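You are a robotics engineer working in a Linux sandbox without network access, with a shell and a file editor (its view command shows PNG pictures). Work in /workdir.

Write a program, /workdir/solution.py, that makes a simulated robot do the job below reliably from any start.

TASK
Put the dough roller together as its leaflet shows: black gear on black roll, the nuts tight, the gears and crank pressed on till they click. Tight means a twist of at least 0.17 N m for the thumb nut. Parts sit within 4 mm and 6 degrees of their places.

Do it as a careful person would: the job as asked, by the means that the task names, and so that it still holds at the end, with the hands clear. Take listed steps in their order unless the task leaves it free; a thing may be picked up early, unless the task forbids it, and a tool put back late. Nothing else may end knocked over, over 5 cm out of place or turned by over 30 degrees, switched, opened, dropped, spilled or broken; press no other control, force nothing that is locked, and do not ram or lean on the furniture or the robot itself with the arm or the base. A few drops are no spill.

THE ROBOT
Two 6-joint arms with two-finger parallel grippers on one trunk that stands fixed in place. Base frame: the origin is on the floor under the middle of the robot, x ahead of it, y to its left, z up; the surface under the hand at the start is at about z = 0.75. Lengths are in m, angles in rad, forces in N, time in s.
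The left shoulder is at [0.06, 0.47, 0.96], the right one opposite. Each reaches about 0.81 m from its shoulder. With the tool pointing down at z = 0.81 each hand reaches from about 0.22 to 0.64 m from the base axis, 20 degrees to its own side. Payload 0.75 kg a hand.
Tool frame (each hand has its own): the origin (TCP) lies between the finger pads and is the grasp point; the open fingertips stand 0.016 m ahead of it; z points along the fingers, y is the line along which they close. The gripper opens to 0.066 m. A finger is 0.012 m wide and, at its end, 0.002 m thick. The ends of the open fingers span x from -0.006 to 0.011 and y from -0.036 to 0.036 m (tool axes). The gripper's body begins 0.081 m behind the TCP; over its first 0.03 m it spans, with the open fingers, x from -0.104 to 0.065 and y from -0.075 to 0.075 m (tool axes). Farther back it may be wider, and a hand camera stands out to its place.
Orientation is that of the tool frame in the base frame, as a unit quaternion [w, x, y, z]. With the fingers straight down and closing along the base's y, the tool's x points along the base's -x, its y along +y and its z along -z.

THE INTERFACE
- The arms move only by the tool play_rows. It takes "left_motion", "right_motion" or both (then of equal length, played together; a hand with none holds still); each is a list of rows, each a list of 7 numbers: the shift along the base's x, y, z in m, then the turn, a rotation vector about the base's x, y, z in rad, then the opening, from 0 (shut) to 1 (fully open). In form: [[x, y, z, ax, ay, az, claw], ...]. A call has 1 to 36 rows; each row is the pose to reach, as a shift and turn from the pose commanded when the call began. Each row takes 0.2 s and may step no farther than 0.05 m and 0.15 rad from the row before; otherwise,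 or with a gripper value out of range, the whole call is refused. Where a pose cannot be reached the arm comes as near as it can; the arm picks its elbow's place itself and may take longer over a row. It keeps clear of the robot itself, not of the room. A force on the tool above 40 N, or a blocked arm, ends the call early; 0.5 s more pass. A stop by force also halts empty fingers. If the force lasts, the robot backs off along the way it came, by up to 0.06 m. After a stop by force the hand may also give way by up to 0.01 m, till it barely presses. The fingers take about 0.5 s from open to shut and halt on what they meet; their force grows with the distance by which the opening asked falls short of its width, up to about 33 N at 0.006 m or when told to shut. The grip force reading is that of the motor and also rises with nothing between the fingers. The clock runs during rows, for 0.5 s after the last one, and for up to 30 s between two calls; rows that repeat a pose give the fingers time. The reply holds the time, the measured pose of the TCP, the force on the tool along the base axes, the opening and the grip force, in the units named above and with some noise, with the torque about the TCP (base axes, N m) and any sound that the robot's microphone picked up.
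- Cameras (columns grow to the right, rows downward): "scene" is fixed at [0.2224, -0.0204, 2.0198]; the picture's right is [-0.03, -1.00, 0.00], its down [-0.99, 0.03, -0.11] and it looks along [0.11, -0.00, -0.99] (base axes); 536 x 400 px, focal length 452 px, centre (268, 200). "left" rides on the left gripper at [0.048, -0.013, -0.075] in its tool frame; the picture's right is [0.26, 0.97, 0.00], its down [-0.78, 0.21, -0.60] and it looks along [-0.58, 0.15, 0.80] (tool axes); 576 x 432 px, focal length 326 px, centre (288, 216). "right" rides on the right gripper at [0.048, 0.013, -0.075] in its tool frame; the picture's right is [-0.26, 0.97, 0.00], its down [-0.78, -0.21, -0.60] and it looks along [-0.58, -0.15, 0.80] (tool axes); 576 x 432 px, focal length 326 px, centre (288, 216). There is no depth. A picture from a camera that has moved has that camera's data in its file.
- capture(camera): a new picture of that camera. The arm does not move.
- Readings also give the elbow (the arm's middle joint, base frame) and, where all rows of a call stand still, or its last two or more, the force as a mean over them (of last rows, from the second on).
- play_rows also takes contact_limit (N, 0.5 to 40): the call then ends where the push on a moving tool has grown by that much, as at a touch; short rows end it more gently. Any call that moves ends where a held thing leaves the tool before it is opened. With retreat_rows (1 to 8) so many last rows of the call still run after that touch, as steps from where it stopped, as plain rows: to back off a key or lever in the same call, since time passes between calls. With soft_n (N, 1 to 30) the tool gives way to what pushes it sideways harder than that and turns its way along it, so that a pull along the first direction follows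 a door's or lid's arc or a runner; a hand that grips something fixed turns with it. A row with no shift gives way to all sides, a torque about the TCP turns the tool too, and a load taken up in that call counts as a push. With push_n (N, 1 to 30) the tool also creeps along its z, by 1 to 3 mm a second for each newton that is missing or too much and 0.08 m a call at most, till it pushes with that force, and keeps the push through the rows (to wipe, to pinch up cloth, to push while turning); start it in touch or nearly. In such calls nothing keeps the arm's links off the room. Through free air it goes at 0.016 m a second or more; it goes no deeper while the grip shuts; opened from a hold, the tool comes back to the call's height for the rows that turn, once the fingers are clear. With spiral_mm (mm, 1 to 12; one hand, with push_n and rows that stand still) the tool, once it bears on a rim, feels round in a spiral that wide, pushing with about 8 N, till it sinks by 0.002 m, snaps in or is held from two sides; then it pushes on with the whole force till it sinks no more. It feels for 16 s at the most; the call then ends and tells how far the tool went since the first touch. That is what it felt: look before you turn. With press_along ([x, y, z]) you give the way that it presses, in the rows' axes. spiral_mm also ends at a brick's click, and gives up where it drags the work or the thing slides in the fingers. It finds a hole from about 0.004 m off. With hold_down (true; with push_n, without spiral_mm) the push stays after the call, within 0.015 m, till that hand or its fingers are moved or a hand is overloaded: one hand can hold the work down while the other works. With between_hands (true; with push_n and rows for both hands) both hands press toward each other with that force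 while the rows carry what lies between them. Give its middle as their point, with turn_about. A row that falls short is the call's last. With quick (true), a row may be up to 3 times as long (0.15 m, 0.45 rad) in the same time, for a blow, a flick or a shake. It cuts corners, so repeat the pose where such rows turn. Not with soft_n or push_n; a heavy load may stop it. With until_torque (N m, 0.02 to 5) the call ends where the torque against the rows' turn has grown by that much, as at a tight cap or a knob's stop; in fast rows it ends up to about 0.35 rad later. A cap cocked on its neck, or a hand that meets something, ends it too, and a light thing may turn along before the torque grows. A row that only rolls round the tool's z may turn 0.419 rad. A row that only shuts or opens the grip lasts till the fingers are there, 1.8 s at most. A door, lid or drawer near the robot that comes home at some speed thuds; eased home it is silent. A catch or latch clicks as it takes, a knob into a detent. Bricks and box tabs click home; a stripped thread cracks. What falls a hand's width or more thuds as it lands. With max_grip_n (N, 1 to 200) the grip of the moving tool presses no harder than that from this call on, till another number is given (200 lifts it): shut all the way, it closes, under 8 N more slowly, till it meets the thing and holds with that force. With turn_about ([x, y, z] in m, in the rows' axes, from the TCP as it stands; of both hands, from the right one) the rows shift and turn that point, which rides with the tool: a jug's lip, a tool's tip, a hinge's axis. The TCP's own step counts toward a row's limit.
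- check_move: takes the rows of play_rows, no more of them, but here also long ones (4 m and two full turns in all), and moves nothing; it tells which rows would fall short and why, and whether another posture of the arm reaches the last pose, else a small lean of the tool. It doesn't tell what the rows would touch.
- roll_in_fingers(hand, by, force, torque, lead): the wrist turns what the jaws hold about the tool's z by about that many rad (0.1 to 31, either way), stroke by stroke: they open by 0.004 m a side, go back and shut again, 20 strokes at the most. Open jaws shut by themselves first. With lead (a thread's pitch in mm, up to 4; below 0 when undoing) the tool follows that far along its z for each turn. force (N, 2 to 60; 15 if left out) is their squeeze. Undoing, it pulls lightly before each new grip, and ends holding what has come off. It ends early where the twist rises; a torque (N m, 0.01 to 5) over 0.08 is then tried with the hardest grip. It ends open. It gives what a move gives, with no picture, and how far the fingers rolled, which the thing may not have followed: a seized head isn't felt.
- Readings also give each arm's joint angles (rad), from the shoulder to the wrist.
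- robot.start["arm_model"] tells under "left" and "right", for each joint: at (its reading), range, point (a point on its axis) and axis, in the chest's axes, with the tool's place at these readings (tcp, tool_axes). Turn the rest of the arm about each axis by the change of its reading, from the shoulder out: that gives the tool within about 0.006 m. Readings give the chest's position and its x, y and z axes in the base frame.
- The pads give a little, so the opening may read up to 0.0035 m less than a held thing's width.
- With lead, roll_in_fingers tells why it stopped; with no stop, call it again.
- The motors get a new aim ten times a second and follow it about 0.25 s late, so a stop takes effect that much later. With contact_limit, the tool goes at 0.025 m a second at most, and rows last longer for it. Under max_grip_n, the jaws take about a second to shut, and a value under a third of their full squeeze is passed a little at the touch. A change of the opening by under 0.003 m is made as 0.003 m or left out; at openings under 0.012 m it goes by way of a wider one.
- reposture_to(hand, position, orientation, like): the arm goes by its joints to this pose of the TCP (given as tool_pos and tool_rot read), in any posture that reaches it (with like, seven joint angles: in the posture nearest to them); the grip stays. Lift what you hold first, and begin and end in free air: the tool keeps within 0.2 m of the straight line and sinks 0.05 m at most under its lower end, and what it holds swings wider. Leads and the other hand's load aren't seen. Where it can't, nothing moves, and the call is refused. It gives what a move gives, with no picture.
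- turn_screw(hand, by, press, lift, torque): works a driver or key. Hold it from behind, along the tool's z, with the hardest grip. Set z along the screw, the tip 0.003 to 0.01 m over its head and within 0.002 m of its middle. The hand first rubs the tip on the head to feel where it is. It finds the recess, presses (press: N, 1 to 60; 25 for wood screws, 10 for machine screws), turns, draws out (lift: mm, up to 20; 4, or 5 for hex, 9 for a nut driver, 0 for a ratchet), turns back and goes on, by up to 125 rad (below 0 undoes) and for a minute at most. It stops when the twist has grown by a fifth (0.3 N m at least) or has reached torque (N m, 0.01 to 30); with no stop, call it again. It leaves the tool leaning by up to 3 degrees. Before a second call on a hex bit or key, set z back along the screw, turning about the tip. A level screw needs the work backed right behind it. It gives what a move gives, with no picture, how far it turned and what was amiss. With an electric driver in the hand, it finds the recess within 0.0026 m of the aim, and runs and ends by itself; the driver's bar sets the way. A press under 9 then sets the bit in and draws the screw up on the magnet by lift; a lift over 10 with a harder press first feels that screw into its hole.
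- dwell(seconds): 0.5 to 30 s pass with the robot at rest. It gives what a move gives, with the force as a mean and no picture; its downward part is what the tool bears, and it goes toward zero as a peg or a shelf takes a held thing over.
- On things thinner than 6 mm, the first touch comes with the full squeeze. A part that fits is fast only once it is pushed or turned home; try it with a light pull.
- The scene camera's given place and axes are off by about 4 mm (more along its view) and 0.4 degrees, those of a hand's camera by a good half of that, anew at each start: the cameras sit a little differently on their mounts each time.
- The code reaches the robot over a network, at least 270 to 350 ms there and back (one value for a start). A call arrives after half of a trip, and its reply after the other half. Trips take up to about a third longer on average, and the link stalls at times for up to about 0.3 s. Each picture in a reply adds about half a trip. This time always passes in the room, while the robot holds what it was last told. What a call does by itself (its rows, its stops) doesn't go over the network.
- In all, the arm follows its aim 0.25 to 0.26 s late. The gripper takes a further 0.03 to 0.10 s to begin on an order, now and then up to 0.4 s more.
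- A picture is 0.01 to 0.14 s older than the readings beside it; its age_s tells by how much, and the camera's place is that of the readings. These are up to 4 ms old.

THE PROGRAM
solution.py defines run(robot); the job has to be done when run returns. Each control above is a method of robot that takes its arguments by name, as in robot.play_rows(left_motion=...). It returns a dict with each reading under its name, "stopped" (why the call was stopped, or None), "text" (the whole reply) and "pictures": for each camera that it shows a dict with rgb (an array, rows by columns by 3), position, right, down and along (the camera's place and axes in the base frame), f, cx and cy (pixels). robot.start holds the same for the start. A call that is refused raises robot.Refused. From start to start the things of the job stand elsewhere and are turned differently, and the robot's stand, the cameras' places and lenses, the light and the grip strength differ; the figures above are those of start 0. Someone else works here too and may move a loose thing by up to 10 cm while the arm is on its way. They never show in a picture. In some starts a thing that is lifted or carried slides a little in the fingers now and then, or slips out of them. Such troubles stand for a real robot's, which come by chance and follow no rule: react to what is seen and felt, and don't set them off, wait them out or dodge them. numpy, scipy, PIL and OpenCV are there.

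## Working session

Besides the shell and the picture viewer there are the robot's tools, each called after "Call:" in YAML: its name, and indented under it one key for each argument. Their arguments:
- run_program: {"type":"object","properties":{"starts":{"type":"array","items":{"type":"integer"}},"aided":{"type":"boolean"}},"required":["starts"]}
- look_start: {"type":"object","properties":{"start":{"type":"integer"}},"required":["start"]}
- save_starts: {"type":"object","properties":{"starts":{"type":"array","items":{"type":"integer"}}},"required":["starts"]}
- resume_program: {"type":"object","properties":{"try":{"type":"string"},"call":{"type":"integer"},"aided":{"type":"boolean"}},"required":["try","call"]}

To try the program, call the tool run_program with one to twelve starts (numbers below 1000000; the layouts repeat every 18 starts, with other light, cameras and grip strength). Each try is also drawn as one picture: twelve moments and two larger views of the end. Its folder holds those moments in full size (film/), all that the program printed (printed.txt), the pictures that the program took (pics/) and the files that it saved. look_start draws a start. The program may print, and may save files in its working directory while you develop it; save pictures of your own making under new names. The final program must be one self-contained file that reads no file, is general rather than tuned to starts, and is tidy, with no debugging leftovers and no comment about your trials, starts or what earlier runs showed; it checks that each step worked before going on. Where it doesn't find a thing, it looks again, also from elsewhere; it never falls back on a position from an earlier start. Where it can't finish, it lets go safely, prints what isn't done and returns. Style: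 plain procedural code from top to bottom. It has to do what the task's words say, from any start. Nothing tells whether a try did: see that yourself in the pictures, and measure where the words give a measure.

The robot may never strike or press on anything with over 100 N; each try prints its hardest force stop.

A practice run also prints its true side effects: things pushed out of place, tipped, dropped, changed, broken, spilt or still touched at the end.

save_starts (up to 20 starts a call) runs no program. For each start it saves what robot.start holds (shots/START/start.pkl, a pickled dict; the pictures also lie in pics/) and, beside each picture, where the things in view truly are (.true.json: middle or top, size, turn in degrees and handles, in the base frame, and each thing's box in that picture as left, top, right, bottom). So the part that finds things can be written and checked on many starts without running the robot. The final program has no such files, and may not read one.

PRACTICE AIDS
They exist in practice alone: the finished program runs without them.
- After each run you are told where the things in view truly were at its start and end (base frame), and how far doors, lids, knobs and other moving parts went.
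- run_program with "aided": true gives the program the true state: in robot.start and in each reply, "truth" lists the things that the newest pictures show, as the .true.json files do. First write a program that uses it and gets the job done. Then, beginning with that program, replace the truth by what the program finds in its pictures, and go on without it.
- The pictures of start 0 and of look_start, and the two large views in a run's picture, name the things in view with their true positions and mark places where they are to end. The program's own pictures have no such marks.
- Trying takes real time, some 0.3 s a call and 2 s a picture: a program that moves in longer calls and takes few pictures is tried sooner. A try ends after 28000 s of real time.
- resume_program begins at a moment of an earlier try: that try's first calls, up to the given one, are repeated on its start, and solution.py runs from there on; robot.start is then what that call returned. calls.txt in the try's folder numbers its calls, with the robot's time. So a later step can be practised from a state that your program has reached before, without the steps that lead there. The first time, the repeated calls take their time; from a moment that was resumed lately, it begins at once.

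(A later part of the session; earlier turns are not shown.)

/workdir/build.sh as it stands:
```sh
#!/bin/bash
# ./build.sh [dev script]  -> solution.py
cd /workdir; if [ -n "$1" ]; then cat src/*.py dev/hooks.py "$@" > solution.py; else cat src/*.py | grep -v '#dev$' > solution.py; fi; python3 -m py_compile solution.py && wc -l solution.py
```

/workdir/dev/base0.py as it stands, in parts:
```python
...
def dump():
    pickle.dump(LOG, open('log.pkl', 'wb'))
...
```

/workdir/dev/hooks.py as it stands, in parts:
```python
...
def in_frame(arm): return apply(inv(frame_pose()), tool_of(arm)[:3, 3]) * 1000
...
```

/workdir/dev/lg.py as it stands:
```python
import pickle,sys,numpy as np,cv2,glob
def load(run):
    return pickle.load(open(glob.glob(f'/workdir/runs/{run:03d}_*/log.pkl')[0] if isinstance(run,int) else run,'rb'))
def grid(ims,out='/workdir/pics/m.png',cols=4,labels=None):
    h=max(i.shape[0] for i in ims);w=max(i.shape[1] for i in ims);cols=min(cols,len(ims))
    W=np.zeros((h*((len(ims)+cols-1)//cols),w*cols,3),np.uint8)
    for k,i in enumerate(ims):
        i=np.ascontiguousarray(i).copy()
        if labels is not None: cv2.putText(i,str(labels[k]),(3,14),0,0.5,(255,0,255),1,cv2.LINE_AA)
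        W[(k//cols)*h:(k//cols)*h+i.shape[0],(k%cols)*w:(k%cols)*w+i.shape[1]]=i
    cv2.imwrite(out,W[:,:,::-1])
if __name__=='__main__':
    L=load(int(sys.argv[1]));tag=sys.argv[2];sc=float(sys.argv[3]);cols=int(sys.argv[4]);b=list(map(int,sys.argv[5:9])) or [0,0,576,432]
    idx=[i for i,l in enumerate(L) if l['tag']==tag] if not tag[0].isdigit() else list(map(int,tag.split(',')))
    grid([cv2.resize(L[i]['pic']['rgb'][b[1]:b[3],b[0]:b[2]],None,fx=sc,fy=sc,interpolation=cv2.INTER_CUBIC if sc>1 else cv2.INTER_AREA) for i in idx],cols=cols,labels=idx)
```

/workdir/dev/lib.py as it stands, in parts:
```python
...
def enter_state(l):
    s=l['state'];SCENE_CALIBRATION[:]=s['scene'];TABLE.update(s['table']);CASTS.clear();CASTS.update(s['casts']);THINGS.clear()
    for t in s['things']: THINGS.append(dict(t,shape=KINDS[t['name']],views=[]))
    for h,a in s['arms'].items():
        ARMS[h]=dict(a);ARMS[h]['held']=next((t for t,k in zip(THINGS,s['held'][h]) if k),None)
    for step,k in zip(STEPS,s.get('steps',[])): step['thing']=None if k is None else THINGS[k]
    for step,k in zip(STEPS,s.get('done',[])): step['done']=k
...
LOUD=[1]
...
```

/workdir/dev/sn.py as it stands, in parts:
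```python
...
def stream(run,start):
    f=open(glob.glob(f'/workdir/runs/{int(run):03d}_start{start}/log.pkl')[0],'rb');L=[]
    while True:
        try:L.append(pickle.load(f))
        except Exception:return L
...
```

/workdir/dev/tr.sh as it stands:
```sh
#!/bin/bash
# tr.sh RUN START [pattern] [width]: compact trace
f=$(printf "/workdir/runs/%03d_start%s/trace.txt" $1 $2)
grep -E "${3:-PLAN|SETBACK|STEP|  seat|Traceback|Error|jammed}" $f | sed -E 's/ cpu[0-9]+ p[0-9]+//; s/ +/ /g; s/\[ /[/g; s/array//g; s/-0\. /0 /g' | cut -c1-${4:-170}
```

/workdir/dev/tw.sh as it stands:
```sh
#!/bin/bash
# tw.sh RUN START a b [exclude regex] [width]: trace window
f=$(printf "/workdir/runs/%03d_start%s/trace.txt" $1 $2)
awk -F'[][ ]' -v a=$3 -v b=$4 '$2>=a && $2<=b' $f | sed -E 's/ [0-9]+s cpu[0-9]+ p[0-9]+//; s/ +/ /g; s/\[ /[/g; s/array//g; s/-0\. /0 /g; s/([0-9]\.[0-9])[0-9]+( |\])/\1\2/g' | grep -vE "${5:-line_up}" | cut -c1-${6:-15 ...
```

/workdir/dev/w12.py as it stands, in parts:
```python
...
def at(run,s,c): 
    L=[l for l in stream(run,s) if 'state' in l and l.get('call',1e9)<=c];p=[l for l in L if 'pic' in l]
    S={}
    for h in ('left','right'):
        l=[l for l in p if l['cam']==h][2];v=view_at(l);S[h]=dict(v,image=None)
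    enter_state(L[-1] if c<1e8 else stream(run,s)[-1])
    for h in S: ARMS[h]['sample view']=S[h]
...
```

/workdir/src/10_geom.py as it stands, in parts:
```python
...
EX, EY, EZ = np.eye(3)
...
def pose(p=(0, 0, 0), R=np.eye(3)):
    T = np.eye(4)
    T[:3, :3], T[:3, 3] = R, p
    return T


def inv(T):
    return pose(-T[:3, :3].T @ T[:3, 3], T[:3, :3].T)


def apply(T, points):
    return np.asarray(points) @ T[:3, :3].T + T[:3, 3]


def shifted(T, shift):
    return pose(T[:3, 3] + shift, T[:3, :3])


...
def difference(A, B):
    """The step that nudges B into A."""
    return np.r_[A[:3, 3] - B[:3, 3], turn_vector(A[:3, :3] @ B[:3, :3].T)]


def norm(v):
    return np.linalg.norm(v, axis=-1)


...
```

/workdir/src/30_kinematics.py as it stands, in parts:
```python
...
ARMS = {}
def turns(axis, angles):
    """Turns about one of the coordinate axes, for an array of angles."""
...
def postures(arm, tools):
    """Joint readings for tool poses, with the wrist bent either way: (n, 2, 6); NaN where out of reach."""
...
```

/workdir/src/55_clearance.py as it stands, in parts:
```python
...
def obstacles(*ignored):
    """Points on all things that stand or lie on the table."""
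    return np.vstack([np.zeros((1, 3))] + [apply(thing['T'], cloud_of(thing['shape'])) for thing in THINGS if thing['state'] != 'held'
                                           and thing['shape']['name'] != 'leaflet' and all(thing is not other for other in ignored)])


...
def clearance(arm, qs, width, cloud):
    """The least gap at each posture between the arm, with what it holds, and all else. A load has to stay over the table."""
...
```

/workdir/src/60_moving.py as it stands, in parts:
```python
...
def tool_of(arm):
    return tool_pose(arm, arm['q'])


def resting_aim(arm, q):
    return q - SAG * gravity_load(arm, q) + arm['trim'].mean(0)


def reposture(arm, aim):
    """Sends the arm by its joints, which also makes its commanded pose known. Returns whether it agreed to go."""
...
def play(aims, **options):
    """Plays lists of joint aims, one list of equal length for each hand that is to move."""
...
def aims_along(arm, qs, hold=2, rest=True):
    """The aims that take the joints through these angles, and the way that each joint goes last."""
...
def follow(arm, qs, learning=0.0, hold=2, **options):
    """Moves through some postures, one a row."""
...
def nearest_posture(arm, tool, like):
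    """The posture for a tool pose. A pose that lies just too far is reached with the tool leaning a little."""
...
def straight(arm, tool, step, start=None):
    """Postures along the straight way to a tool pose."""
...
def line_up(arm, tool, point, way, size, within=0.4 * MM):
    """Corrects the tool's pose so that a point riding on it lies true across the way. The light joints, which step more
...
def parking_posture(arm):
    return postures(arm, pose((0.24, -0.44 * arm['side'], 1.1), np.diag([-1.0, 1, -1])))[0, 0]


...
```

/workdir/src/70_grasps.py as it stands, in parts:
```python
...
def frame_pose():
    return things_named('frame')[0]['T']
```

```bash
cd /workdir && cat > dev/k5.py <<'EOF'
import pickle,numpy as np,sys
np.set_printoptions(precision=1,suppress=True,linewidth=220)
R=pickle.load(open(f'runs/022_start14/rec.pkl','rb'))
for x in [x for x in R if x['hand']=='right' and x['name']=='j2'][:26]: print(x['s'],'%5.1f'%(x['extra']*1000),((x['after']-x['before'])*1000).round(0).astype(int),(x['after'][1:3]*1000).round())
print(x['before'])
EOF
python3 dev/k5.py; grep -c . runs/022_start14/trace.txt; tail -3 runs/022_start14/trace.txt | cut -c1-300; sed -n 300,304p runs/022_start14/calls.txt | cut -c1-400
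```

```text
1  13.9 [ 1 -2  8 -2  1  0] [710. 640.]
1   1.1 [ 0  1 -2 -1  2  0] [710. 639.]
1   1.4 [  0  -1 -14   0  11   0] [709. 624.]
1  -1.8 [  0  -1 -30   0  19   0] [709. 595.]
1   1.4 [  0   2 -27   0  17   0] [711. 567.]
1  10.0 [ 0 -1 11  0  0  0] [710. 578.]
1   8.9 [0 1 1 0 4 0] [711. 579.]
1  -0.8 [  0  -2 -14   0   8   0] [709. 565.]
-1   3.4 [ 0  0 -9 -2  1  0] [708. 556.]
-1   4.2 [ 1  1 -7 -2 -2  0] [709. 549.]
-1   8.3 [  0  -3 -14   1   3   0] [706. 536.]
-1   4.8 [ 0  0 -5 -2 -2  0] [707. 531.]
1   7.0 [-1  0 14  2 -4  0] [707. 546.]
1  11.3 [0 1 0 0 6 0] [708. 546.]
1   9.4 [ 0 -1  2  0  5  0] [706. 547.]
1   3.2 [ 0  1  6  0 -1  0] [707. 553.]
1   4.6 [  0  -2 -10   0  10   0] [706. 543.]
1   3.3 [ 0 -1 -6  0  8  0] [705. 536.]
1  -1.1 [  0   0 -11  -3   8   0] [705. 525.]
1   0.5 [0 0 2 0 2 0] [704. 527.]
-1   1.8 [ 0  1  4  0 -8  0] [706. 531.]
-1   2.3 [ 0  0  8 -2 -9  0] [706. 539.]
-1   2.3 [ 0  0 -1 -2 -3  0] [706. 538.]
-1   6.8 [ 0  0 -6 -2 -2  0] [706. 532.]
1  13.5 [ 0 -1 -1  0 10  0] [704. 531.]
1  10.2 [ 0  0  3 -3  5  0] [704. 534.]
[ 0.8  0.7  0.5 -0.   1.9  0. ]
0
300 514.5 s play_rows
301 515.9 s play_rows
302 517.3 s play_rows
303 518.6 s play_rows
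304 520.0 s play_rows
```

```bash
cd /workdir && cat > dev/k6.py <<'EOF'
def experiment(robot):
    arm = ARMS['right']; rec = []
    for a in ARMS.values():
        reposture(a, resting_aim(a, a['q']) - (0, 0.15, 0, 0, 0, 0))
        reposture(a, resting_aim(a, parking_posture(a)))
    q0 = np.array([0.8, 0.7, 0.56, 0.02, 1.85, 0.0]); A = resting_aim(arm, q0); E = np.eye(6)
    def go(tag, aims):
        play({'right': np.array(aims)}); rec.append((tag, np.array(aims), arm['q']))
    def again():
        reposture(arm, A - 0.05); reposture(arm, A); rec.append(('reposture', A[None], arm['q']))
    for k in range(3): again()
    for k in range(6): go('still', [A])
    for k in range(12): go('j5', [A + 0.02 * (-1) ** k * E[4]] * 2)
    again()
    for k in range(16): go('j3', [A + 0.02 * (-1) ** k * (E[2] + E[4])] * 2)
    again()
    for k in range(12): go('j3 long', [A + 0.02 * (-1) ** k * (E[2] + E[4])] * 8)
    again()
    for k in range(16): go('j2', [A + (-1) ** k * (0.03 * E[1] + 0.02 * (E[2] + E[4]))] * 2)
    again()
    for k in range(16): go('sing', [A + (-1) ** k * (0.03 * E[1] - 0.06 * E[2] + 0.03 * E[4])] * 2)
    again()
    for k in range(16): go('j3 rest', [A + 0.02 * (-1) ** k * (E[2] + E[4])] * 3 + [A + 0.015 * (-1) ** k * (E[2] + 1.2 * E[4])])
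    pickle.dump(rec, open('rec.pkl', 'wb'))
EOF
./build.sh dev/k6.py
```

```text
2744 solution.py
```

Call:
run_program:
  starts: [14]
  aided: true

```text
start 14: the program ran to its end; ended at 157 s after 114 calls; force stops 0; side effects: none; picture: runs/023_start14/film.png
truly, at the start (base frame, m): roller frame middle [0.455, -0.066, 0.807], turned -95.0 degrees; flour catcher middle [0.476, -0.332, 0.767], turned -179.0 degrees; finger guard middle [0.561, 0.342, 0.756], turned 5.0 degrees; feed chute middle [0.649, 0.297, 0.775], turned -6.0 degrees; bearing block middle [0.663, -0.288, 0.763], turned 50.0 degrees; clamp bar middle [0.512, -0.231, 0.76], turned 86.0 degrees; bearing block middle [0.302, -0.158, 0.763], turned -132.0 degrees; clamp bar middle [0.375, -0.45, 0.768], turned -90.0 degrees; drive roll middle [0.322, 0.236, 0.779], turned -178.0 degrees; idler roll middle [0.384, 0.252, 0.779], turned -178.0 degrees; gear cover middle [0.398, -0.682, 0.806], turned 112.0 degrees; thumb nut middle [0.266, -0.555, 0.758], turned -65.0 degrees; thumb nut middle [0.276, -0.436, 0.76], turned -170.0 degrees; thumb nut middle [0.522, -0.67, 0.758], turned 167.0 degrees; thumb nut middle [0.343, -0.581, 0.766], turned -116.0 degrees; white roll gear middle [0.445, -0.51, 0.775], turned 180.0 degrees
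truly, at the end (base frame, m): roller frame middle [0.455, -0.066, 0.807], turned -95.0 degrees; flour catcher middle [0.476, -0.332, 0.767], turned -179.0 degrees; finger guard middle [0.561, 0.342, 0.756], turned 5.0 degrees; feed chute middle [0.649, 0.297, 0.775], turned -6.0 degrees; bearing block middle [0.663, -0.288, 0.763], turned 50.0 degrees; clamp bar middle [0.512, -0.231, 0.76], turned 86.0 degrees; bearing block middle [0.302, -0.158, 0.763], turned -132.0 degrees; clamp bar middle [0.375, -0.45, 0.768], turned -90.0 degrees; drive roll middle [0.322, 0.236, 0.779], turned -178.0 degrees; idler roll middle [0.384, 0.252, 0.779], turned -178.0 degrees; gear cover middle [0.398, -0.682, 0.806], turned 112.0 degrees; thumb nut middle [0.266, -0.555, 0.758], turned -65.0 degrees; thumb nut middle [0.276, -0.436, 0.76], turned -170.0 degrees; thumb nut middle [0.522, -0.67, 0.758], turned 167.0 degrees; thumb nut middle [0.343, -0.581, 0.766], turned -116.0 degrees; white roll gear middle [0.445, -0.51, 0.775], turned 180.0 degrees
```

```bash
cd /workdir && cat > dev/k7.py <<'EOF'
import pickle,numpy as np,sys,itertools
R=pickle.load(open(sys.argv[1]+'/rec.pkl','rb'))
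for tag,g in itertools.groupby(R,lambda x:x[0]):
    g=list(g);print(tag)
    for j in (1,2,4): print('   J%d'%(j+1),' '.join('%4.0f'%((x[2]-x[1][0])[j]*1000) for x in g))
EOF
python3 dev/k7.py runs/023_start14
```

```text
reposture
   J2    7    7    8
   J3   -5   -1   -8
   J5   -5   -8   -2
still
   J2    8    8    9    9    9   10
   J3    1    2    2    4    4    4
   J5   -1   -2   -2   -2   -2   -2
j5
   J2    9   11   16   18   19   18   21   20   21   21   21   20
   J3   12    7   -3   -1   -7   -7   -6    2    8   -1    2   -1
   J5   -4   10    4    8   -2   18    5   13   -9    6   -3   11
reposture
   J2   13
   J3   -0
   J5   -3
j3
   J2   15   24   27   25   28   24   28   23   28   25   28   26   27   24   27   23
   J3   -6  -18  -11    8   -2   -8   -8   -4   -1   15   20   31   18   13   17   21
   J5   -0   20    7    7   -4   17   -1   16   -2    1  -14   -1  -11    4  -15   -0
reposture
   J2    3
   J3    1
   J5   -9
j3 long
   J2   16   15   19   16   19   16   18   21   24   21   24   20
   J3   15    3   13   24   21   12   -1   -4   11   17   21   19
   J5   -4    3   -8   -3  -18   -1    4    4   -9    3  -13   -6
reposture
   J2   15
   J3  -17
   J5    6
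j2
   J2   11   64   23   53   20   64   19   41   -3   44   -6   36    2   59   28   61
   J3   -9  -23  -30   -9  -21  -23  -20   19   15   17   27   22    3  -15  -34  -20
   J5    2   24   13   10    7   15    4   -1  -13    3  -18   -3   -7   16   18   25
reposture
   J2    4
   J3    0
   J5   -8
sing
   J2    1   50   12   55    9   47    1   51   13   44   -5   39   -7   37   -9   34
   J3   27   -7    4  -18   10   -1   27   -9    6    3   36   12   41   15   46   21
   J5  -12    6    1   11   -2    4  -12    7    0    2  -14   -3  -18   -5  -20   -9
reposture
   J2    1
   J3    6
   J5  -12
j3 rest
   J2   21   18   20   18   22   18   20   18   18   19   20   17   20   20   21   19
   J3   -1    5    5   26   15   20    0   17   -3   29   -8    4  -16    6    5   17
   J5   -2    4   -6   -2  -11   -4   -2   -4    5   -4    1    4    8    6   -1    1
```

```bash
cd /workdir && cat > dev/k3.py <<'EOF'
def experiment(robot):
    rec = []
    for arm in ARMS.values():
        reposture(arm, resting_aim(arm, arm['q']) - (0, 0.15, 0, 0, 0, 0))
        reposture(arm, resting_aim(arm, parking_posture(arm)))
    for arm in ARMS.values():
        top = pose((0.40, -0.07 * arm['side'], 0.96), turns(2, 0.8 * arm['side']) @ np.diag([-1.0, 1, -1]))
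        q0 = nearest_posture(arm, top, postures(arm, top)[0, 0])
        reposture(arm, resting_aim(arm, q0))
        for name, rest, gain in (('a', True, 0), ('g', False, 0), ('h', False, 0.5)) * 4:
            follow(arm, straight(arm, top, 0.012)); line_up(arm, top, top[:3, 3], -EZ, 0.05)
            offset = np.zeros(6)
            for k in range(14):
                z = tool_of(arm)[2, 3]
                goal = shifted(top, EZ * (z - 0.0035 - top[2, 3]))
                qs = straight(arm, goal, 0.0018)
                aims, ways = aims_along(arm, qs, 1, rest)
                before = arm['q']
                play({arm['hand']: aims + offset})
                offset += gain * (qs[-1] - arm['q'])
                rec.append(dict(hand=arm['hand'], name=name, k=k, before=before, goal=qs[-1], after=arm['q'], aims=aims, err=difference(tool_of(arm), goal)))
        reposture(arm, resting_aim(arm, parking_posture(arm)))
    pickle.dump(rec, open('rec.pkl', 'wb'))
EOF
./build.sh dev/k3.py; cat > dev/k4.py <<'EOF'
import pickle,numpy as np,sys
np.set_printoptions(precision=1,suppress=True,linewidth=220)
for s in sys.argv[2:]:
    R=pickle.load(open(f'runs/{sys.argv[1]}_start{s}/rec.pkl','rb'))
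    for h in ('left','right'):
        print('==',s,h,R[-1]['after'])
        for n in dict.fromkeys(x['name'] for x in R):
            r=[x for x in R if x['hand']==h and x['name']==n]
            e=np.array([x['err'] for x in r]).reshape(4,-1,6)*1000;l=np.hypot(e[...,0],e[...,1])
            print(n,'lat first %.1f later %.1f max %.1f'%(np.sqrt((l[:,:2]**2).mean()),np.sqrt((l[:,2:]**2).mean()),l.max()),'rot %.1f'%np.sqrt((e[...,3:]**2).sum(-1).mean()),'ez %.1f+-%.1f'%(e[:,2:,2].mean(),e[:,2:,2].std()),'stuck',(e[:,:2,2]>2.3).sum(),(e[:,2:,2]>2.3).sum(),e[0,:,2].round().astype(int))
EOF
```

```text
2743 solution.py
```

Call:
run_program:
  starts: [7,14]
  aided: true

```text
start 7: the program ran to its end; ended at 737 s after 455 calls; force stops 0; side effects: none; picture: runs/024_start7/film.png
truly, at the start (base frame, m): roller frame middle [0.464, 0.044, 0.807], turned -96.0 degrees; flour catcher middle [0.57, -0.196, 0.767], turned -178.0 degrees; finger guard middle [0.705, 0.325, 0.752], turned -100.0 degrees; feed chute middle [0.633, 0.162, 0.765], turned 124.0 degrees; bearing block middle [0.29, -0.178, 0.771], turned -128.0 degrees; clamp bar middle [0.425, -0.53, 0.764], turned -120.0 degrees; bearing block middle [0.724, -0.286, 0.763], turned 4.0 degrees; clamp bar middle [0.375, -0.35, 0.768], turned -90.0 degrees; drive roll middle [0.315, 0.334, 0.779], turned -178.0 degrees; idler roll middle [0.376, 0.35, 0.779], turned -178.0 degrees; gear cover middle [0.44, -0.181, 0.814], turned -10.0 degrees; thumb nut middle [0.431, -0.286, 0.766], turned 91.0 degrees; thumb nut middle [0.564, -0.446, 0.766], turned -22.0 degrees; thumb nut middle [0.534, -0.599, 0.758], turned 148.0 degrees; thumb nut middle [0.368, -0.282, 0.766],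 turned -73.0 degrees; white roll gear middle [0.445, -0.41, 0.775], turned -180.0 degrees
truly, at the end (base frame, m): roller frame middle [0.464, 0.044, 0.807], turned -96.0 degrees; flour catcher middle [0.57, -0.196, 0.767], turned -178.0 degrees; finger guard middle [0.705, 0.325, 0.752], turned -100.0 degrees; feed chute middle [0.633, 0.162, 0.765], turned 124.0 degrees; bearing block middle [0.29, -0.178, 0.771], turned -128.0 degrees; clamp bar middle [0.425, -0.53, 0.764], turned -120.0 degrees; bearing block middle [0.724, -0.286, 0.763], turned 4.0 degrees; clamp bar middle [0.375, -0.35, 0.768], turned -90.0 degrees; drive roll middle [0.315, 0.334, 0.779], turned -178.0 degrees; idler roll middle [0.376, 0.35, 0.779], turned -178.0 degrees; gear cover middle [0.44, -0.181, 0.814], turned -10.0 degrees; thumb nut middle [0.431, -0.286, 0.766], turned 91.0 degrees; thumb nut middle [0.564, -0.446, 0.766], turned -22.0 degrees; thumb nut middle [0.534, -0.599, 0.758], turned 148.0 degrees; thumb nut middle [0.368, -0.282, 0.766], turned -73.0 degrees; white roll gear middle [0.445, -0.41, 0.775], turned -180.0 degrees

start 14: the program ran to its end; ended at 704 s after 445 calls; force stops 0; side effects: none; picture: runs/024_start14/film.png
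truly, at the start (base frame, m): roller frame middle [0.455, -0.066, 0.807], turned -95.0 degrees; flour catcher middle [0.476, -0.332, 0.767], turned -179.0 degrees; finger guard middle [0.561, 0.342, 0.756], turned 5.0 degrees; feed chute middle [0.649, 0.297, 0.775], turned -6.0 degrees; bearing block middle [0.663, -0.288, 0.763], turned 50.0 degrees; clamp bar middle [0.512, -0.231, 0.76], turned 86.0 degrees; bearing block middle [0.302, -0.158, 0.763], turned -132.0 degrees; clamp bar middle [0.375, -0.45, 0.768], turned -90.0 degrees; drive roll middle [0.322, 0.236, 0.779], turned -178.0 degrees; idler roll middle [0.384, 0.252, 0.779], turned -178.0 degrees; gear cover middle [0.398, -0.682, 0.806], turned 112.0 degrees; thumb nut middle [0.266, -0.555, 0.758], turned -65.0 degrees; thumb nut middle [0.276, -0.436, 0.76], turned -170.0 degrees; thumb nut middle [0.522, -0.67, 0.758], turned 167.0 degrees; thumb nut middle [0.343, -0.581, 0.766], turned -116.0 degrees; white roll gear middle [0.445, -0.51, 0.775], turned 180.0 degrees
truly, at the end (base frame, m): roller frame middle [0.455, -0.066, 0.807], turned -95.0 degrees; flour catcher middle [0.476, -0.332, 0.767], turned -179.0 degrees; finger guard middle [0.561, 0.342, 0.756], turned 5.0 degrees; feed chute middle [0.649, 0.297, 0.775], turned -6.0 degrees; bearing block middle [0.663, -0.288, 0.763], turned 50.0 degrees; clamp bar middle [0.512, -0.231, 0.76], turned 86.0 degrees; bearing block middle [0.302, -0.158, 0.763], turned -132.0 degrees; clamp bar middle [0.375, -0.45, 0.768], turned -90.0 degrees; drive roll middle [0.322, 0.236, 0.779], turned -178.0 degrees; idler roll middle [0.384, 0.252, 0.779], turned -178.0 degrees; gear cover middle [0.398, -0.682, 0.806], turned 112.0 degrees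; thumb nut middle [0.266, -0.555, 0.758], turned -65.0 degrees; thumb nut middle [0.276, -0.436, 0.76], turned -170.0 degrees; thumb nut middle [0.522, -0.67, 0.758], turned 167.0 degrees; thumb nut middle [0.343, -0.581, 0.766], turned -116.0 degrees; white roll gear middle [0.445, -0.51, 0.775], turned 180.0 degrees
```

```bash
cd /workdir && python3 dev/k4.py 024 7 14
```

```text
== 7 left [ 0.9  0.7  1.1 -0.   1.4  0.1]
a lat first 1.2 later 1.0 max 3.0 rot 4.2 ez 0.5+-1.8 stuck 1 8 [ 0 -1 -1 -6 -1 -1  4  4  3  4  3  1 -1  3]
g lat first 1.0 later 0.8 max 2.1 rot 3.1 ez -0.1+-1.3 stuck 0 3 [-2 -2 -1  0 -1 -1 -2 -1  0 -1  0  0 -1  0]
h lat first 0.6 later 0.8 max 1.8 rot 3.6 ez 0.1+-1.5 stuck 0 3 [ 0 -2 -3  2  1 -2  1  0  0  1  2 -2 -3 -2]
== 7 right [ 0.9  0.7  1.1 -0.   1.4  0.1]
a lat first 0.8 later 0.8 max 1.8 rot 4.3 ez 1.1+-1.3 stuck 1 9 [ 0  1  2  4  1  1 -1  1  1  2  3  1  1  1]
g lat first 0.6 later 1.2 max 2.8 rot 5.8 ez 1.3+-1.2 stuck 0 12 [ 1  1  3  1  1  1  2  1  3  0  2 -1  2  2]
h lat first 0.8 later 0.8 max 1.7 rot 4.5 ez 0.0+-1.5 stuck 1 4 [ 1  0  1  0  3  2 -3  0 -1  0  0 -2  1  1]
== 14 left [0.9 0.7 1.1 0.  1.4 0.1]
a lat first 0.6 later 0.7 max 1.3 rot 3.0 ez -0.3+-1.0 stuck 0 0 [ 0 -1  1  0  1  0  0  1  1 -1  0  0  1  0]
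g lat first 0.9 later 1.1 max 3.1 rot 5.0 ez -0.8+-1.3 stuck 0 0 [ 1  0  0  0 -1 -1 -3  1 -1  0  0  0 -1  1]
h lat first 0.6 later 0.6 max 1.4 rot 4.0 ez -0.1+-1.4 stuck 0 1 [ 1  0  1  0 -2  0 -1  1  2 -1  2  0 -2 -1]
== 14 right [0.9 0.7 1.1 0.  1.4 0.1]
a lat first 0.9 later 0.8 max 1.7 rot 3.8 ez 0.8+-1.2 stuck 1 6 [ 3  2 -1  0 -1  1  2  3  2  0  1  1  1  2]
g lat first 1.0 later 1.2 max 2.2 rot 5.7 ez 0.4+-1.5 stuck 2 5 [ 2 -1  2  1  1  1  0  2  2  1  2  2 -2  1]
h lat first 0.6 later 0.7 max 1.9 rot 4.4 ez -0.0+-1.6 stuck 1 3 [ 3 -2  2  0  0 -4  1  1  0  1  1  0  0 -1]
```

```bash
cd /workdir && cat dev/lib.py | cut -c1-220; cat dev/ve.py | cut -c1-260; sed -n '/^def judge/,/^def find(/p' src/50_finding.py | cut -c1-200
```

```text
import sys,glob,time,pickle; sys.path.insert(0,'/workdir/dev')
for f in sorted(glob.glob('/workdir/src/*.py')): exec(compile(open(f).read(),f,'exec'))
from lg import load,grid
np.set_printoptions(precision=2,suppress=True,linewidth=170)
def show(view,items,sc=1,size=None,centre=None,others=(),cols=((255,0,255),(0,255,0),(0,200,255))):
    im=np.clip((view['image']/15.)**2-8,0,255);im=(255*(im/255)**0.8).astype(np.uint8)
    im[view['free']==0]=im[view['free']==0]*[1,0.8,0.8]
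    if size is None: o=np.zeros(2);size=im.shape[1::-1]
    else:
        if centre is None: centre=project(view,apply(items[0][1],items[0][0]['middle']))[0]
        o=np.array(centre)-np.array(size)/2
    im=cv2.warpAffine(im,np.array([[sc,0,-o[0]*sc],[0,sc,-o[1]*sc]]),(int(size[0]*sc),int(size[1]*sc)),flags=cv2.INTER_CUBIC)
    for it in items:
        sh,T=it[:2];idx=edges_in_view(view,sh,T,[t for t in others if t['T'] is not T])[0]
        if len(idx)==0: continue
        for p in (project(view,apply(T,sh['edge'][idx]))[0]-o)*sc: cv2.circle(im,tuple(int(x) for x in np.round(p*16)),int(8+3*min(sc,2)),cols[it[2] if len(it)>2 else 0],-1,cv2.LINE_AA,4)
    return im
def views11(n):
    L=load(f'/workdir/runs/011_start{n}/log.pkl');CASTS.clear();THINGS.clear();set_up_arms(L[0]['start']);return L
def view_of(l):
    take_readings(l['read']);return make_view(l['cam'],l['pic'])
def calibrated(n):
    L=views11(n);c,s,T=pickle.load(open(f'/workdir/dev/cal{n}.pkl','rb'));SCENE_CALIBRATION[:]=s
    for h in c: ARMS[h]['calibration'],ARMS[h]['mount']=c[h]
    V=[view_of(l) for l in L[1:]]
    for v,l in zip(V,L[1:]): v['tag']=l['tag'];v['l']=l
    return V,T
def rect(V,T,lo,hi,z,sc=2,step=20):
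    # best-view mosaic on plane z of frame T (mm); picture right=+x, up=+y
    a=np.arange(lo[0],hi[0],1/sc);b=np.arange(hi[1],lo[1],-1/sc)
    P=apply(T,np.insert(np.stack(np.meshgrid(a,b),-1),2,z,axis=2)*MM);best=np.zeros(P.shape[:2]);out=np.zeros(P.shape,np.uint8)
    for v in V:
        uv,d=project(v,P);r=v['T'][:3,3]-P;w=in_sight(v,P)*v['f']/norm(r)*unit(r)[...,2]**4
        im=pixels(v['image'],uv);out[w>best]=im[w>best];best=np.maximum(best,w)
    out=(255*(np.clip((out/15.)**2-8,0,255)/255)**0.8).astype(np.uint8)
    for x in np.arange(np.ceil(lo[0]/step)*step,hi[0],step):
        for y in np.arange(np.ceil(lo[1]/step)*step,hi[1],step): cv2.circle(out,(int((x-lo[0])*sc),int((hi[1]-y)*sc)),1,(255,0,255),-1)
        if x%(2*step)==0: cv2.putText(out,f'{x:.0f}',(int((x-lo[0])*sc)-10,out.shape[0]-3),0,0.35,(0,0,255),1,cv2.LINE_AA)
    for y in np.arange(np.ceil(lo[1]/step)*step,hi[1],step):
        if y%(2*step)==0: cv2.putText(out,f'{y:.0f}',(1,int((hi[1]-y)*sc)+4),0,0.35,(0,0,255),1,cv2.LINE_AA)
    return out
def flat(x,y,yaw=-90,z=0.75): return pose((x,y,z),turn(EZ*np.radians(yaw)))
from sn import stream
def enter_state(l):
    s=l['state'];SCENE_CALIBRATION[:]=s['scene'];TABLE.update(s['table']);CASTS.clear();CASTS.update(s['casts']);THINGS.clear()
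    for t in s['things']: THINGS.append(dict(t,shape=KINDS[t['name']],views=[]))
    for h,a in s['arms'].items():
        ARMS[h]=dict(a);ARMS[h]['held']=next((t for t,k in zip(THINGS,s['held'][h]) if k),None)
    for step,k in zip(STEPS,s.get('steps',[])): step['thing']=None if k is None else THINGS[k]
    for step,k in zip(STEPS,s.get('done',[])): step['done']=k
def view_at(l):
    enter_state(l);return make_view(l['cam'],dict(l['pic'],rgb=cv2.imdecode(l['pic']['rgb'],1)))
def note(*a): print(*a) if LOUD[0] else None
LOUD=[1]
def snap(*a): pass
def truth_error(*a): return ''
# ve.py RUN starts.. : vision error (belief - truth, frame axes) at the last hover picture before each first entry
exec(open('dev/lib.py').read());LOUD[0]=0
import re
NAMES={'frame':'roller frame','tray':'flour catcher','guard':'finger guard','chute':'feed chute','block':'bearing block','bar':'clamp bar','cover':'gear cover','nut':'thumb nut'}
def tr(l,name,c):
    tt=[t for t in l['truth'] or [] if NAMES.get(name,name.replace(' gear',' roll gear')) in t['name']]
    return min(tt,key=lambda t:norm(c-t['centre'])) if tt else None
def cases(run,s):
    L=[l for l in stream(run,s) if 'pic' in l];first=False;F=None
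    for line in open(f'runs/{run:03d}_start{s}/trace.txt'):
        if 'PLAN' in line: first=True
        if '  entry' in line and first:
            first=False;c=int(line[1:].split(' ')[0]);l=[l for l in L if l['call']<c and 'hover' in l['where']][-1]
            F=[t for m in L if m['call']<=l['call'] for t in m['truth'] or [] if t['name']=='roller frame'][-1]
            yield l,F,float(re.search(r'\] (-?[\d.]+) \[',line.split('entry')[1]).group(1)),line.split('entry')[1].split('[')[-1].strip()
if __name__=='__main__':
  rows=[]
  for s in sys.argv[2:]:
    for l,F,short,drift in cases(int(sys.argv[1]),s):
        v=view_at(l);arm=v['arm'];th=arm['held'];see_held(arm,v);S=frame_seen(v);c=middle_of(th);t=tr(l,th['shape']['name'],c)
        if not t: continue
        R=frame_pose()[:3,:3];b=apply(inv(S),c);tt=(np.array(t['centre'])-np.r_[F['centre'][:2],0.75])@R
        rows.append((th['shape']['name'],f"s{s} {l['call']} {arm['hand'][0]} err {((b-tt)*1000).round(1)} short {short:.0f} tilt {t.get('tilt')} camdir {(-v['T'][:3,2]@R).round(1)}"))
  for r in sorted(rows): print(*r)
def judge(views, shape, found, others):
    """Adds to a fit how well edges and colour bear it out."""
    shares = found['counts'] / max(found['counts'].sum(), 1)
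    inside, beside = shares @ [colour_fit(view, shape, seen, others) for view, seen in zip(views, found['seen'])]
    colour = 0.4 + 0.6 * inside - 0.1 * beside if shape['tint'] == 'steel' else inside - 0.5 * beside
    found['quality'] = (shares @ found['edges']) * (0.5 + 0.5 * colour) * min(1, found['counts'].sum() / 30)
    return found


def rack_places(name):
    """Where on the boards this kind of thing is kept."""
    places = {'drive roll': [('rack board', (-26.3, -125.6, 29), 0)], 'idler roll': [('rack board', (-26.3, -63.6, 29), 0)],
              'white gear': [('gear board', (69, -5, 25), 0)], 'black gear': [('gear board', (129, -5, 25), 0)]}
    slots = [('rack board', (0, y, 8), yaw) for y in (35.2, 120.2) for yaw in (0, np.pi)] * (name in ('guard', 'chute'))
    return [things_named(board)[0]['T'] @ pose(np.array(place) * MM, turn(yaw * EZ)) for board, place, yaw in places.get(name, slots)]


def examine(views, shape, spot, reach, others, guesses=()):
    """The pose near a spot in which this kind of thing fits the views best. Likely poses may be given to be tried as well."""
    views = best_views(views, spot, shape['radius'], 4)
    if not views:
        return dict(quality=0)
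    if 'turned' not in shape:
        shape['turned'] = resting_turns(shape)
    floor = floor_under(spot[None])[0]
    guesses = list(guesses) + [T for T in rack_places(shape['name']) if norm((apply(T, shape['middle']) - spot)[:2]) < 0.05]
    for view, count in zip(views, (4, 3)):
        eye = view['T'][:3, 3]
        for _, T in scan(view, shape, resting_poses(shape, shape['turned'], eye, spot, floor), reach, count):
            guesses.append(resting_poses(shape, T[None, :3, :3], eye, apply(T, shape['middle']), floor)[0])

    def refined(T, views, reaches):
        found = judge(views, shape, fit(views, shape, T, belief([0.01] * 3 + [0.25] * 3), reaches, others, 1.5), others)
        corners = apply(found['T'], shape['corners'])
        height = (corners[:, 2] - floor_under(corners)).min()
        skin = apply(found['T'], shape['skin'][::5])
        shared = [np.mean(depth_outside(other['shape'], apply(inv(other['T']), skin)) < 0.001) for other in others
                  if 'board' not in other['shape']['name'] and other['shape']['name'] != 'frame' and norm(middle_of(other) - spot) < 0.1]
        found['quality'] *= np.interp(height, (-0.012, -0.005, 0.012, 0.04), (0.6, 1, 1, 0.7)) * np.interp(max(shared, default=0), (0.15, 0.4), (1, 0.4))
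        return found
    fits = sorted([refined(T, views[:3], (9, 6, 4, 3)) for T in guesses], key=lambda found: -found['quality'])
    return dict(max([refined(found['T'], views, (5, 4, 3, 2)) for found in fits[:2]], key=lambda found: found['quality']), views=views)


def find(views, name, wanted=1, others=THINGS):
```

```bash
cd /workdir && cat > dev/y1.py <<'EOF'
# tray in hand: truth vs as-gripped belief, over time
exec(open('dev/lib.py').read());LOUD[0]=0
for s in (7,9,10,11,12,13,14,15,16,17):
    L=[l for l in stream(21,s) if 'pic' in l];out=[];first=None
    for l in L:
        st=l['state'];held=[(h,t) for h in st['held'] for t,k in zip(st['things'],st['held'][h]) if k and t['name']=='tray']
        tr=[t for t in l['truth'] or [] if 'flour' in t['name']];F=[t for t in l['truth'] or [] if 'roller frame' in t['name']]
        if F: Ft=F[0]
        if not held or not tr or l['cam']!=held[0][0]: continue
        enter_state(l);arm=ARMS[held[0][0]];th=arm['held']
        if 'pick' in l['where']: first=th['as gripped'];out.append('PICK %s'%(th['grasp']['point']*1000));continue
        T=tool_of(arm)@first;c=apply(inv(frame_pose()),apply(T,th['shape']['middle']));R=frame_pose()[:3,:3]
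        tt=(np.array(tr[0]['centre'])-np.r_[Ft['centre'][:2],0.75])@R;p=apply(inv(frame_pose()),tool_of(arm)[:3,3])
        if len(out)<7: out.append('z%.0f e(%.0f %.0f %.0f) t%.0f/%s'%(c[2]*1000-20.5,*((tt-c)*1000),np.degrees(np.arccos(T[2,2])),tr[0].get('tilt')))
        if len(out)==2: out[0]+=' at y%.0f'%(p[1]*1000)
    print(s,' | '.join(out[:7]))
EOF
python3 dev/y1.py
```

```text
7 PICK [-12.   60.5  12. ] at y-60 | z92 e(1 -1 0) t2/3 | z80 e(1 -1 0) t3/3 | z45 e(0 -1 1) t3/4 | z80 e(0 -1 0) t3/3 | z60 e(1 -1 0) t2/3 | z85 e(1 -1 0) t3/4
9 PICK [45.5  0.  12. ] at y194 | z22 e(1 -0 -2) t0/1 | PICK [12.  60.5 12. ] | z95 e(1 -0 2) t0/1 | z79 e(1 0 2) t1/1 | z1 e(1 -1 2) t2/2 | z74 e(1 0 1) t2/2
10 PICK [ 0.  60.5 12. ] at y141 | z25 e(0 4 1) t3/3 | PICK [-12.   60.5  12. ] | z93 e(-1 -1 -3) t0/0 | z81 e(-0 -1 -2) t0/0 | z7 e(-1 -0 -3) t1/3 | z79 e(-0 -0 -4) t0/3
11 PICK [12.  60.5 12. ] at y250 | z26 e(-1 4 -4) t0/1 | PICK [-12.   60.5  12. ] | z94 e(1 0 -0) t0/1 | z76 e(1 -0 0) t3/3 | z2 e(1 -1 1) t3/2 | z72 e(2 -1 -3) t3/5
12 PICK [-12.   60.5  12. ] at y-60 | z84 e(-3 -0 -1) t8/8 | z74 e(-3 -1 1) t9/8 | z13 e(-3 0 0) t8/8 | z72 e(-3 0 -0) t8/8 | z11 e(-3 -0 0) t8/8 | z74 e(-2 -1 0) t8/8
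13 PICK [45.5  0.  12. ] at y-44 | z30 e(1 -1 -1) t2/2 | PICK [-12.   60.5  12. ] | z91 e(0 -1 1) t2/2 | z76 e(-0 -1 1) t4/4 | z-1 e(-0 -1 3) t4/1 | z72 e(-0 -1 2) t4/3
14 PICK [-12.   60.5  12. ] at y61 | z92 e(1 2 2) t0/0 | z80 e(1 2 1) t3/3 | z58 e(2 2 5) t3/17 | z78 e(2 2 5) t3/17 | z79 e(2 2 6) t11/25 | z11 e(1 1 5) t11/22
15 PICK [-12.   60.5  12. ] at y62 | z89 e(-3 2 1) t0/0 | z77 e(-3 1 1) t0/0 | z-0 e(-3 2 3) t3/3 | z74 e(-3 1 2) t4/5 | z2 e(-2 1 3) t4/3 | z78 e(-2 1 1) t4/7
16 PICK [ 0.  60.5 12. ] at y208 | z22 e(-4 7 -10) t0/2 | PICK [12.  60.5 12. ] | z92 e(-1 -2 -3) t0/0 | z80 e(-0 -1 -3) t0/0 | z63 e(-0 -1 -3) t0/1 | z81 e(-1 -1 -3) t0/1
17 PICK [-12.   60.5  12. ] at y-63 | z94 e(-0 -1 1) t0/1 | z83 e(0 -0 1) t1/1 | z7 e(-0 -1 6) t1/6 | z76 e(1 -0 -1) t1/9 | z18 e(1 0 0) t2/7 | z77 e(4 0 -5) t2/23
```

```bash
cd /workdir && dev/tw.sh 21 10 236 330 'line_up|held|frame' 200 | head -40; echo; dev/tr.sh 21 17 'SETBACK|GIVEN|stop|PLAN tray|PLAN chute' 140 | head -40
```

```text
[236] seat 0.7 0.7 [207 453 342 412] [2.7 1.9 -0.3 -0.3 -0.3 -0.0] truth (([1. , 1. , 0.5]), 0, None)
[236] STEP tray NOT DONE
[236] PLAN tray 1.3 left [12. 60.5 12. ] [0.0 -0.0 -1. ] [0.0 0. -1. ] [0. 0.]
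[239] sight 0.5 149 [-1.1 -0.9 5.2]
[241] sight 0.6 112 [-0.2 0.2 4.4]
[245] at grasp [0.1 -0.1 -0.0] 
[246] grip 2.2 of 4.2
[270] feel 3 (1.6 1.3 10.8) R(3.1 0.7 11.9) (1.6 0.4 10.3) (2.2 0.5 8.8) (1.5 0.6 9.3) R(3.1 -0.2 10.0) (2.0 0.2 8.4) (1.4 -0.2 8.1) R(3.7 -1.9 8.5) (1.7 0.2 7.4)
[271] entry tray 0 12.1 seen (8.3 0.5 12.1) of 3.0
[293] SETBACK out of reach
[302] RECOVERY SETBACK out of reach
[303] RECOVERY SETBACK out of reach
[303] RECOVERY SETBACK out of reach
[303] RECOVERY SETBACK out of reach
[303] RECOVERY SETBACK out of reach
[303] RECOVERY SETBACK out of reach
[303] GIVEN UP tray

[113 322s] SETBACK no way to take hold of the chute
[117 335s] SETBACK no way to take hold of the chute
[121 348s] SETBACK no way to take hold of the chute
[125 362s] SETBACK no way to take hold of the chute
[129 375s] SETBACK no way to take hold of the chute
[133 390s] PLAN tray 1.2 right [-12. 60.5 12. ] [-0.03 -0.02 -1. ] [0.09 0 -1. ] [0. 0.]
[390 912s] SETBACK the tray does not go in
[402 937s] PLAN tray 9.8 right [45.5 0. 12. ] [0.65 -0.29 -0.7 ] [0.58 0.41 -0.7 ] None
[427 991s] PLAN tray 6.2 right [45.5 0. 12. ] [0.42 0.14 -0.9 ] [0.5 -0.08 -0.86] None
[454 1054s] PLAN tray 1.6 right [12. 60.5 12. ] [0.09 0 -1. ] [0.09 0 -1. ] [0. 0.]
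[662 1482s] PLAN tray 1.2 right [-12. 60.5 12. ] [0.15 0.04 -0.99] [0.09 0 -1. ] [0. 0.]
[744 1652s] SETBACK out of reach
[753 1671s] RECOVERY SETBACK no free way
[757 1682s] play_rows stopped in row 6 (right hand): the held thing left the tool; the commanded pose is now the measured one stopped in row
[757 1682s] RECOVERY SETBACK stopped: stopped in row 6 (right hand): the held thing left the tool; the commanded pose is now the measured on
[760 1690s] RECOVERY SETBACK the tray has slipped out of the fingers
[780 1751s] PLAN tray inf
[780 1751s] SETBACK no way to take hold of the tray
[780 1751s] GIVEN UP tray
[1357 3142s] SETBACK the nut is not where it was
[1505 3634s] GIVEN UP nut
[1550 3721s] play_rows stopped in row 8 (right hand): the force on the tool passed its limit at 40 N (the readings are from after the stop);
[1552 3724s] play_rows stopped in row 9 (right hand): the force on the tool passed its limit at 40 N (the readings are from after the stop);
[1554 3728s] play_rows stopped in row 9 (right hand): the force on the tool passed its limit at 40 N (the readings are from after the stop);
[1556 3731s] play_rows stopped in row 7 (right hand): the force on the tool passed its limit at 40 N (the readings are from after the stop);
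[1558 3734s] play_rows stopped in row 8 (right hand): the arm was blocked (hand on something outside); the commanded pose is now the measure
[1560 3738s] play_rows stopped in row 9 (right hand): the arm was blocked (hand on something outside); the commanded pose is now the measure
[1562 3742s] play_rows stopped in row 9 (right hand): the arm was blocked (hand on something outside); the commanded pose is now the measure
[1564 3745s] play_rows stopped in row 6 (right hand): the force on the tool passed its limit at 40 N (the readings are from after the stop);
[1566 3748s] play_rows stopped in row 5 (right hand): the force on the tool passed its limit at 40 N (the readings are from after the stop);
[1568 3751s] play_rows stopped in row 6 (right hand): the arm was blocked (hand on something outside); the commanded pose is now the measure
[1583 3786s] SETBACK the black gear is not where it was
[1626 3866s] SETBACK the fingers missed the white gear
[1677 4012s] SETBACK no way to take hold of the white gear
[1797 4378s] SETBACK the white gear is not to be found
[1916 4743s] SETBACK the white gear is not to be found
[2011 5038s] SETBACK no way to take hold of the white gear
[2128 5385s] SETBACK the white gear is not to be found
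[2250 5741s] SETBACK the white gear is not to be found
[2250 5741s] GIVEN UP white gear
```

```bash
cd /workdir && cat > dev/y2.py <<'EOF'
exec(open('dev/w12.py').read().split("def why")[0])
for s,c in ((10,1e9),(17,753),(9,1e9)):
    at(21,s,c)
    for arm in ARMS.values():
        if arm['held']:
            t=arm['held'];print(s,arm['hand'],t['shape']['name'],arm['q'],'tool',in_frame(arm) if 0 else apply(inv(frame_pose()),tool_of(arm)[:3,3])*1000,tool_of(arm)[:3,2],'part up',(tool_of(arm)@t['in hand'])[:3,2],'way',t.get('way'),'clear',clearance(arm,arm['q'],arm['width'],obstacles())*1000,'started',t.get('started'),'d',norm((tool_of(arm)[:3,3]-arm['shoulder'])[:2]))
EOF
python3 dev/y2.py; dev/tw.sh 21 10 271 303 'xxx' 200 | head -20; dev/tr.sh 21 9 'SETBACK|GIVEN|PLAN (guard|crank|nut)|STEP' 150 | tail -48
```

```text
10 left tray [ 1.02  1.07  0.35 -0.14  1.98  2.53] tool [-32.96 -39.87 156.87] [ 0.02  0.32 -0.95] part up [0.04 0.21 0.98] way None clear [17.] started False d 0.5373865740791509
17 right tray [0.76 1.09 0.64 0.03 1.54 2.29] tool [ 17.68 -60.15  52.44] [-0.1  -0.06 -0.99] part up [ 0.09 -0.34  0.94] way [ 0.   -0.   -0.09] clear [-1.94] started True d 0.5676124441812597
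9 left guard [ 1.34  1.16  0.85 -1.34  1.88 -2.87] tool [-18.43 -55.16 136.86] [ 0.85  0.53 -0.06] part up [0.16 0.06 0.99] way None clear [8.08] started None d 0.5357439827406857
[271] held 0.6 0.7 [46] 11 [0.4 0.3 -0.4 0.0 0.0 0.2] [6.1 -0.4 -5.2 0.6 0.3 0.1] 2.2
[271] frame 0.4 0.4 [24] [0.6 -0.0 -0.2 -0.0 -0.0 -0.0]
[271] entry tray 0 12.1 seen (8.3 0.5 12.1) of 3.0
[273] held 0.7 0.7 [45] 1 [-0.6 -0.1 0.0 -0.0 -0.0 -0.1] [1.6 -0.1 -0.8 0.8 1.2 -0.2] 2.2
[273] frame 0.4 0.5 [25] [0.8 -0.0 0.3 0.0 -0.0 -0.0]
[282] line_up 7 6.06
[283] held 0.5 0.7 [47] 11 [0.3 0.1 0.7 -0.1 -0.0 0.0] [-0.7 -0.1 -3.7 -0.4 10.4 -0.4] 2.2
[283] frame 0.3 0.3 [13] [-0.5 -0.0 0.0 0 0.0 -0.0]
[292] line_up 7 4.55
[293] held 0.4 0.6 [53] 11 [1.4 0.2 0.7 -0.0 0.0 0.2] [-5.7 0.3 -1.4 -3.7 14.5 -0.1] 2.2
[293] frame 0.4 0.4 [15] [-0.4 0.0 0.0 0 0.0 -0.0]
[293] SETBACK out of reach
[302] RECOVERY SETBACK out of reach
[303] RECOVERY SETBACK out of reach
[303] RECOVERY SETBACK out of reach
[303] RECOVERY SETBACK out of reach
[303] RECOVERY SETBACK out of reach
[303] RECOVERY SETBACK out of reach
[303] GIVEN UP tray
[468 1082s] STEP bar done
[623 1428s] SETBACK the bar does not go in
[672 1546s] STEP bar done
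[688 1594s] PLAN nut 0.1 right [0. 0. 11.] [0. 0 -1.] [0. 0. -1.] [70.1 -44.1]
[780 1785s] STEP nut done
[786 1804s] PLAN nut 0.2 right [0. 0. 11.] [0. 0 -1.] [0. 0. -1.] [70.1 44.1]
[799 1829s] SETBACK stopped: stopped in row 8 (right hand): the held thing left the tool; the commanded pose is now the measured one
[799 1829s] RECOVERY SETBACK the nut has slipped out of the fingers
[822 1895s] PLAN nut 0.5 right [0. 0. 11.] [0. 0 -1.] [0. 0. -1.] [70.1 44.1]
[901 2055s] STEP nut done
[907 2086s] PLAN nut 11.6 right [0. 0. 11.] [0.46 -0.39 -0.79] [0.13 -0.22 -0.97] None
[935 2168s] PLAN nut 11.4 right [0. 0. 11.] [0.04 0.03 -1. ] [0. 0. -1.] None
[958 2243s] PLAN nut 11.4 right [0. 0. 11.] [-0.22 0.17 -0.96] [-0.13 0.22 -0.97] None
[982 2308s] PLAN nut 11.4 right [0. 0. 11.] [-0.07 -0.04 -1. ] [0. 0. -1.] None
[1005 2371s] PLAN nut 11.4 right [0. 0. 11.] [-0.21 0.17 -0.96] [-0.13 0.22 -0.97] None
[1031 2448s] PLAN nut 11.4 right [0. 0. 11.] [-0.07 -0.04 -1. ] [0. 0. -1.] None
[1054 2521s] PLAN nut 11.4 right [0. 0. 11.] [-0.04 -0.02 -1. ] [0. 0. -1.] None
[1076 2584s] PLAN nut 11.4 right [0. 0. 11.] [-0.21 0.18 -0.96] [-0.13 0.22 -0.97] None
[1097 2646s] PLAN nut 11.4 right [0. 0. 11.] [-0.02 -0.01 -1. ] [0. 0. -1.] None
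[1119 2710s] PLAN nut 11.4 right [0. 0. 11.] [-0.05 -0.03 -1. ] [0. 0. -1.] None
[1144 2782s] PLAN nut 11.4 right [0. 0. 11.] [-0.06 -0.03 -1. ] [0. 0. -1.] None
[1171 2858s] PLAN nut 11.4 right [0. 0. 11.] [-0.07 -0.04 -1. ] [0. 0. -1.] None
[1195 2926s] PLAN nut 4.5 left [0. 0. 11.] [0.38 -0.59 -0.71] [-0.5 -0.5 -0.71] None
[1213 2973s] GIVEN UP nut
[1269 3096s] STEP black gear done
[1325 3217s] STEP white gear done
[1560 3723s] SETBACK the cover does not go in
[1835 4311s] STEP cover done
[1841 4326s] PLAN crank 2.4 right [22. 0. -52.] [-0.01 0.71 -0.71] [-0.5 0.71 -0.5 ] [117. -15.5]
[1896 4464s] STEP crank NOT DONE
[1896 4464s] PLAN crank 0.1 right [15.5 0. 0. ] [0.15 0.97 -0.2 ] [0.13 0.97 -0.22] [117. -15.5]
[1936 4574s] STEP crank NOT DONE
[1936 4574s] PLAN crank 0.1 right [15.5 0. 0. ] [0.15 0.97 -0.21] [0.13 0.97 -0.22] [117. -15.5]
[1971 4678s] STEP crank NOT DONE
[1975 4687s] PLAN crank 2.4 right [42. 0. -52.] [-0.1 0.82 -0.56] [0.35 0.71 -0.61] [117. -15.5]
[2053 4869s] STEP crank NOT DONE
[2171 5223s] SETBACK the crank is not to be found
[2283 5558s] SETBACK the crank is not to be found
[2395 5915s] SETBACK the crank is not to be found
[2395 5915s] GIVEN UP crank
[2402 5944s] PLAN guard inf
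[2430 6027s] PLAN guard inf
[2453 6096s] PLAN guard inf
[2482 6182s] PLAN guard inf
[2508 6259s] PLAN guard inf
[2521 6306s] PLAN guard 3.2 left [-20. 11.5 27.4] [0.27 0.01 -0.96] [0.91 -0.26 -0.33] [0. -46.1]
[2621 6518s] SETBACK out of reach
[2622 6521s] RECOVERY SETBACK out of reach
```

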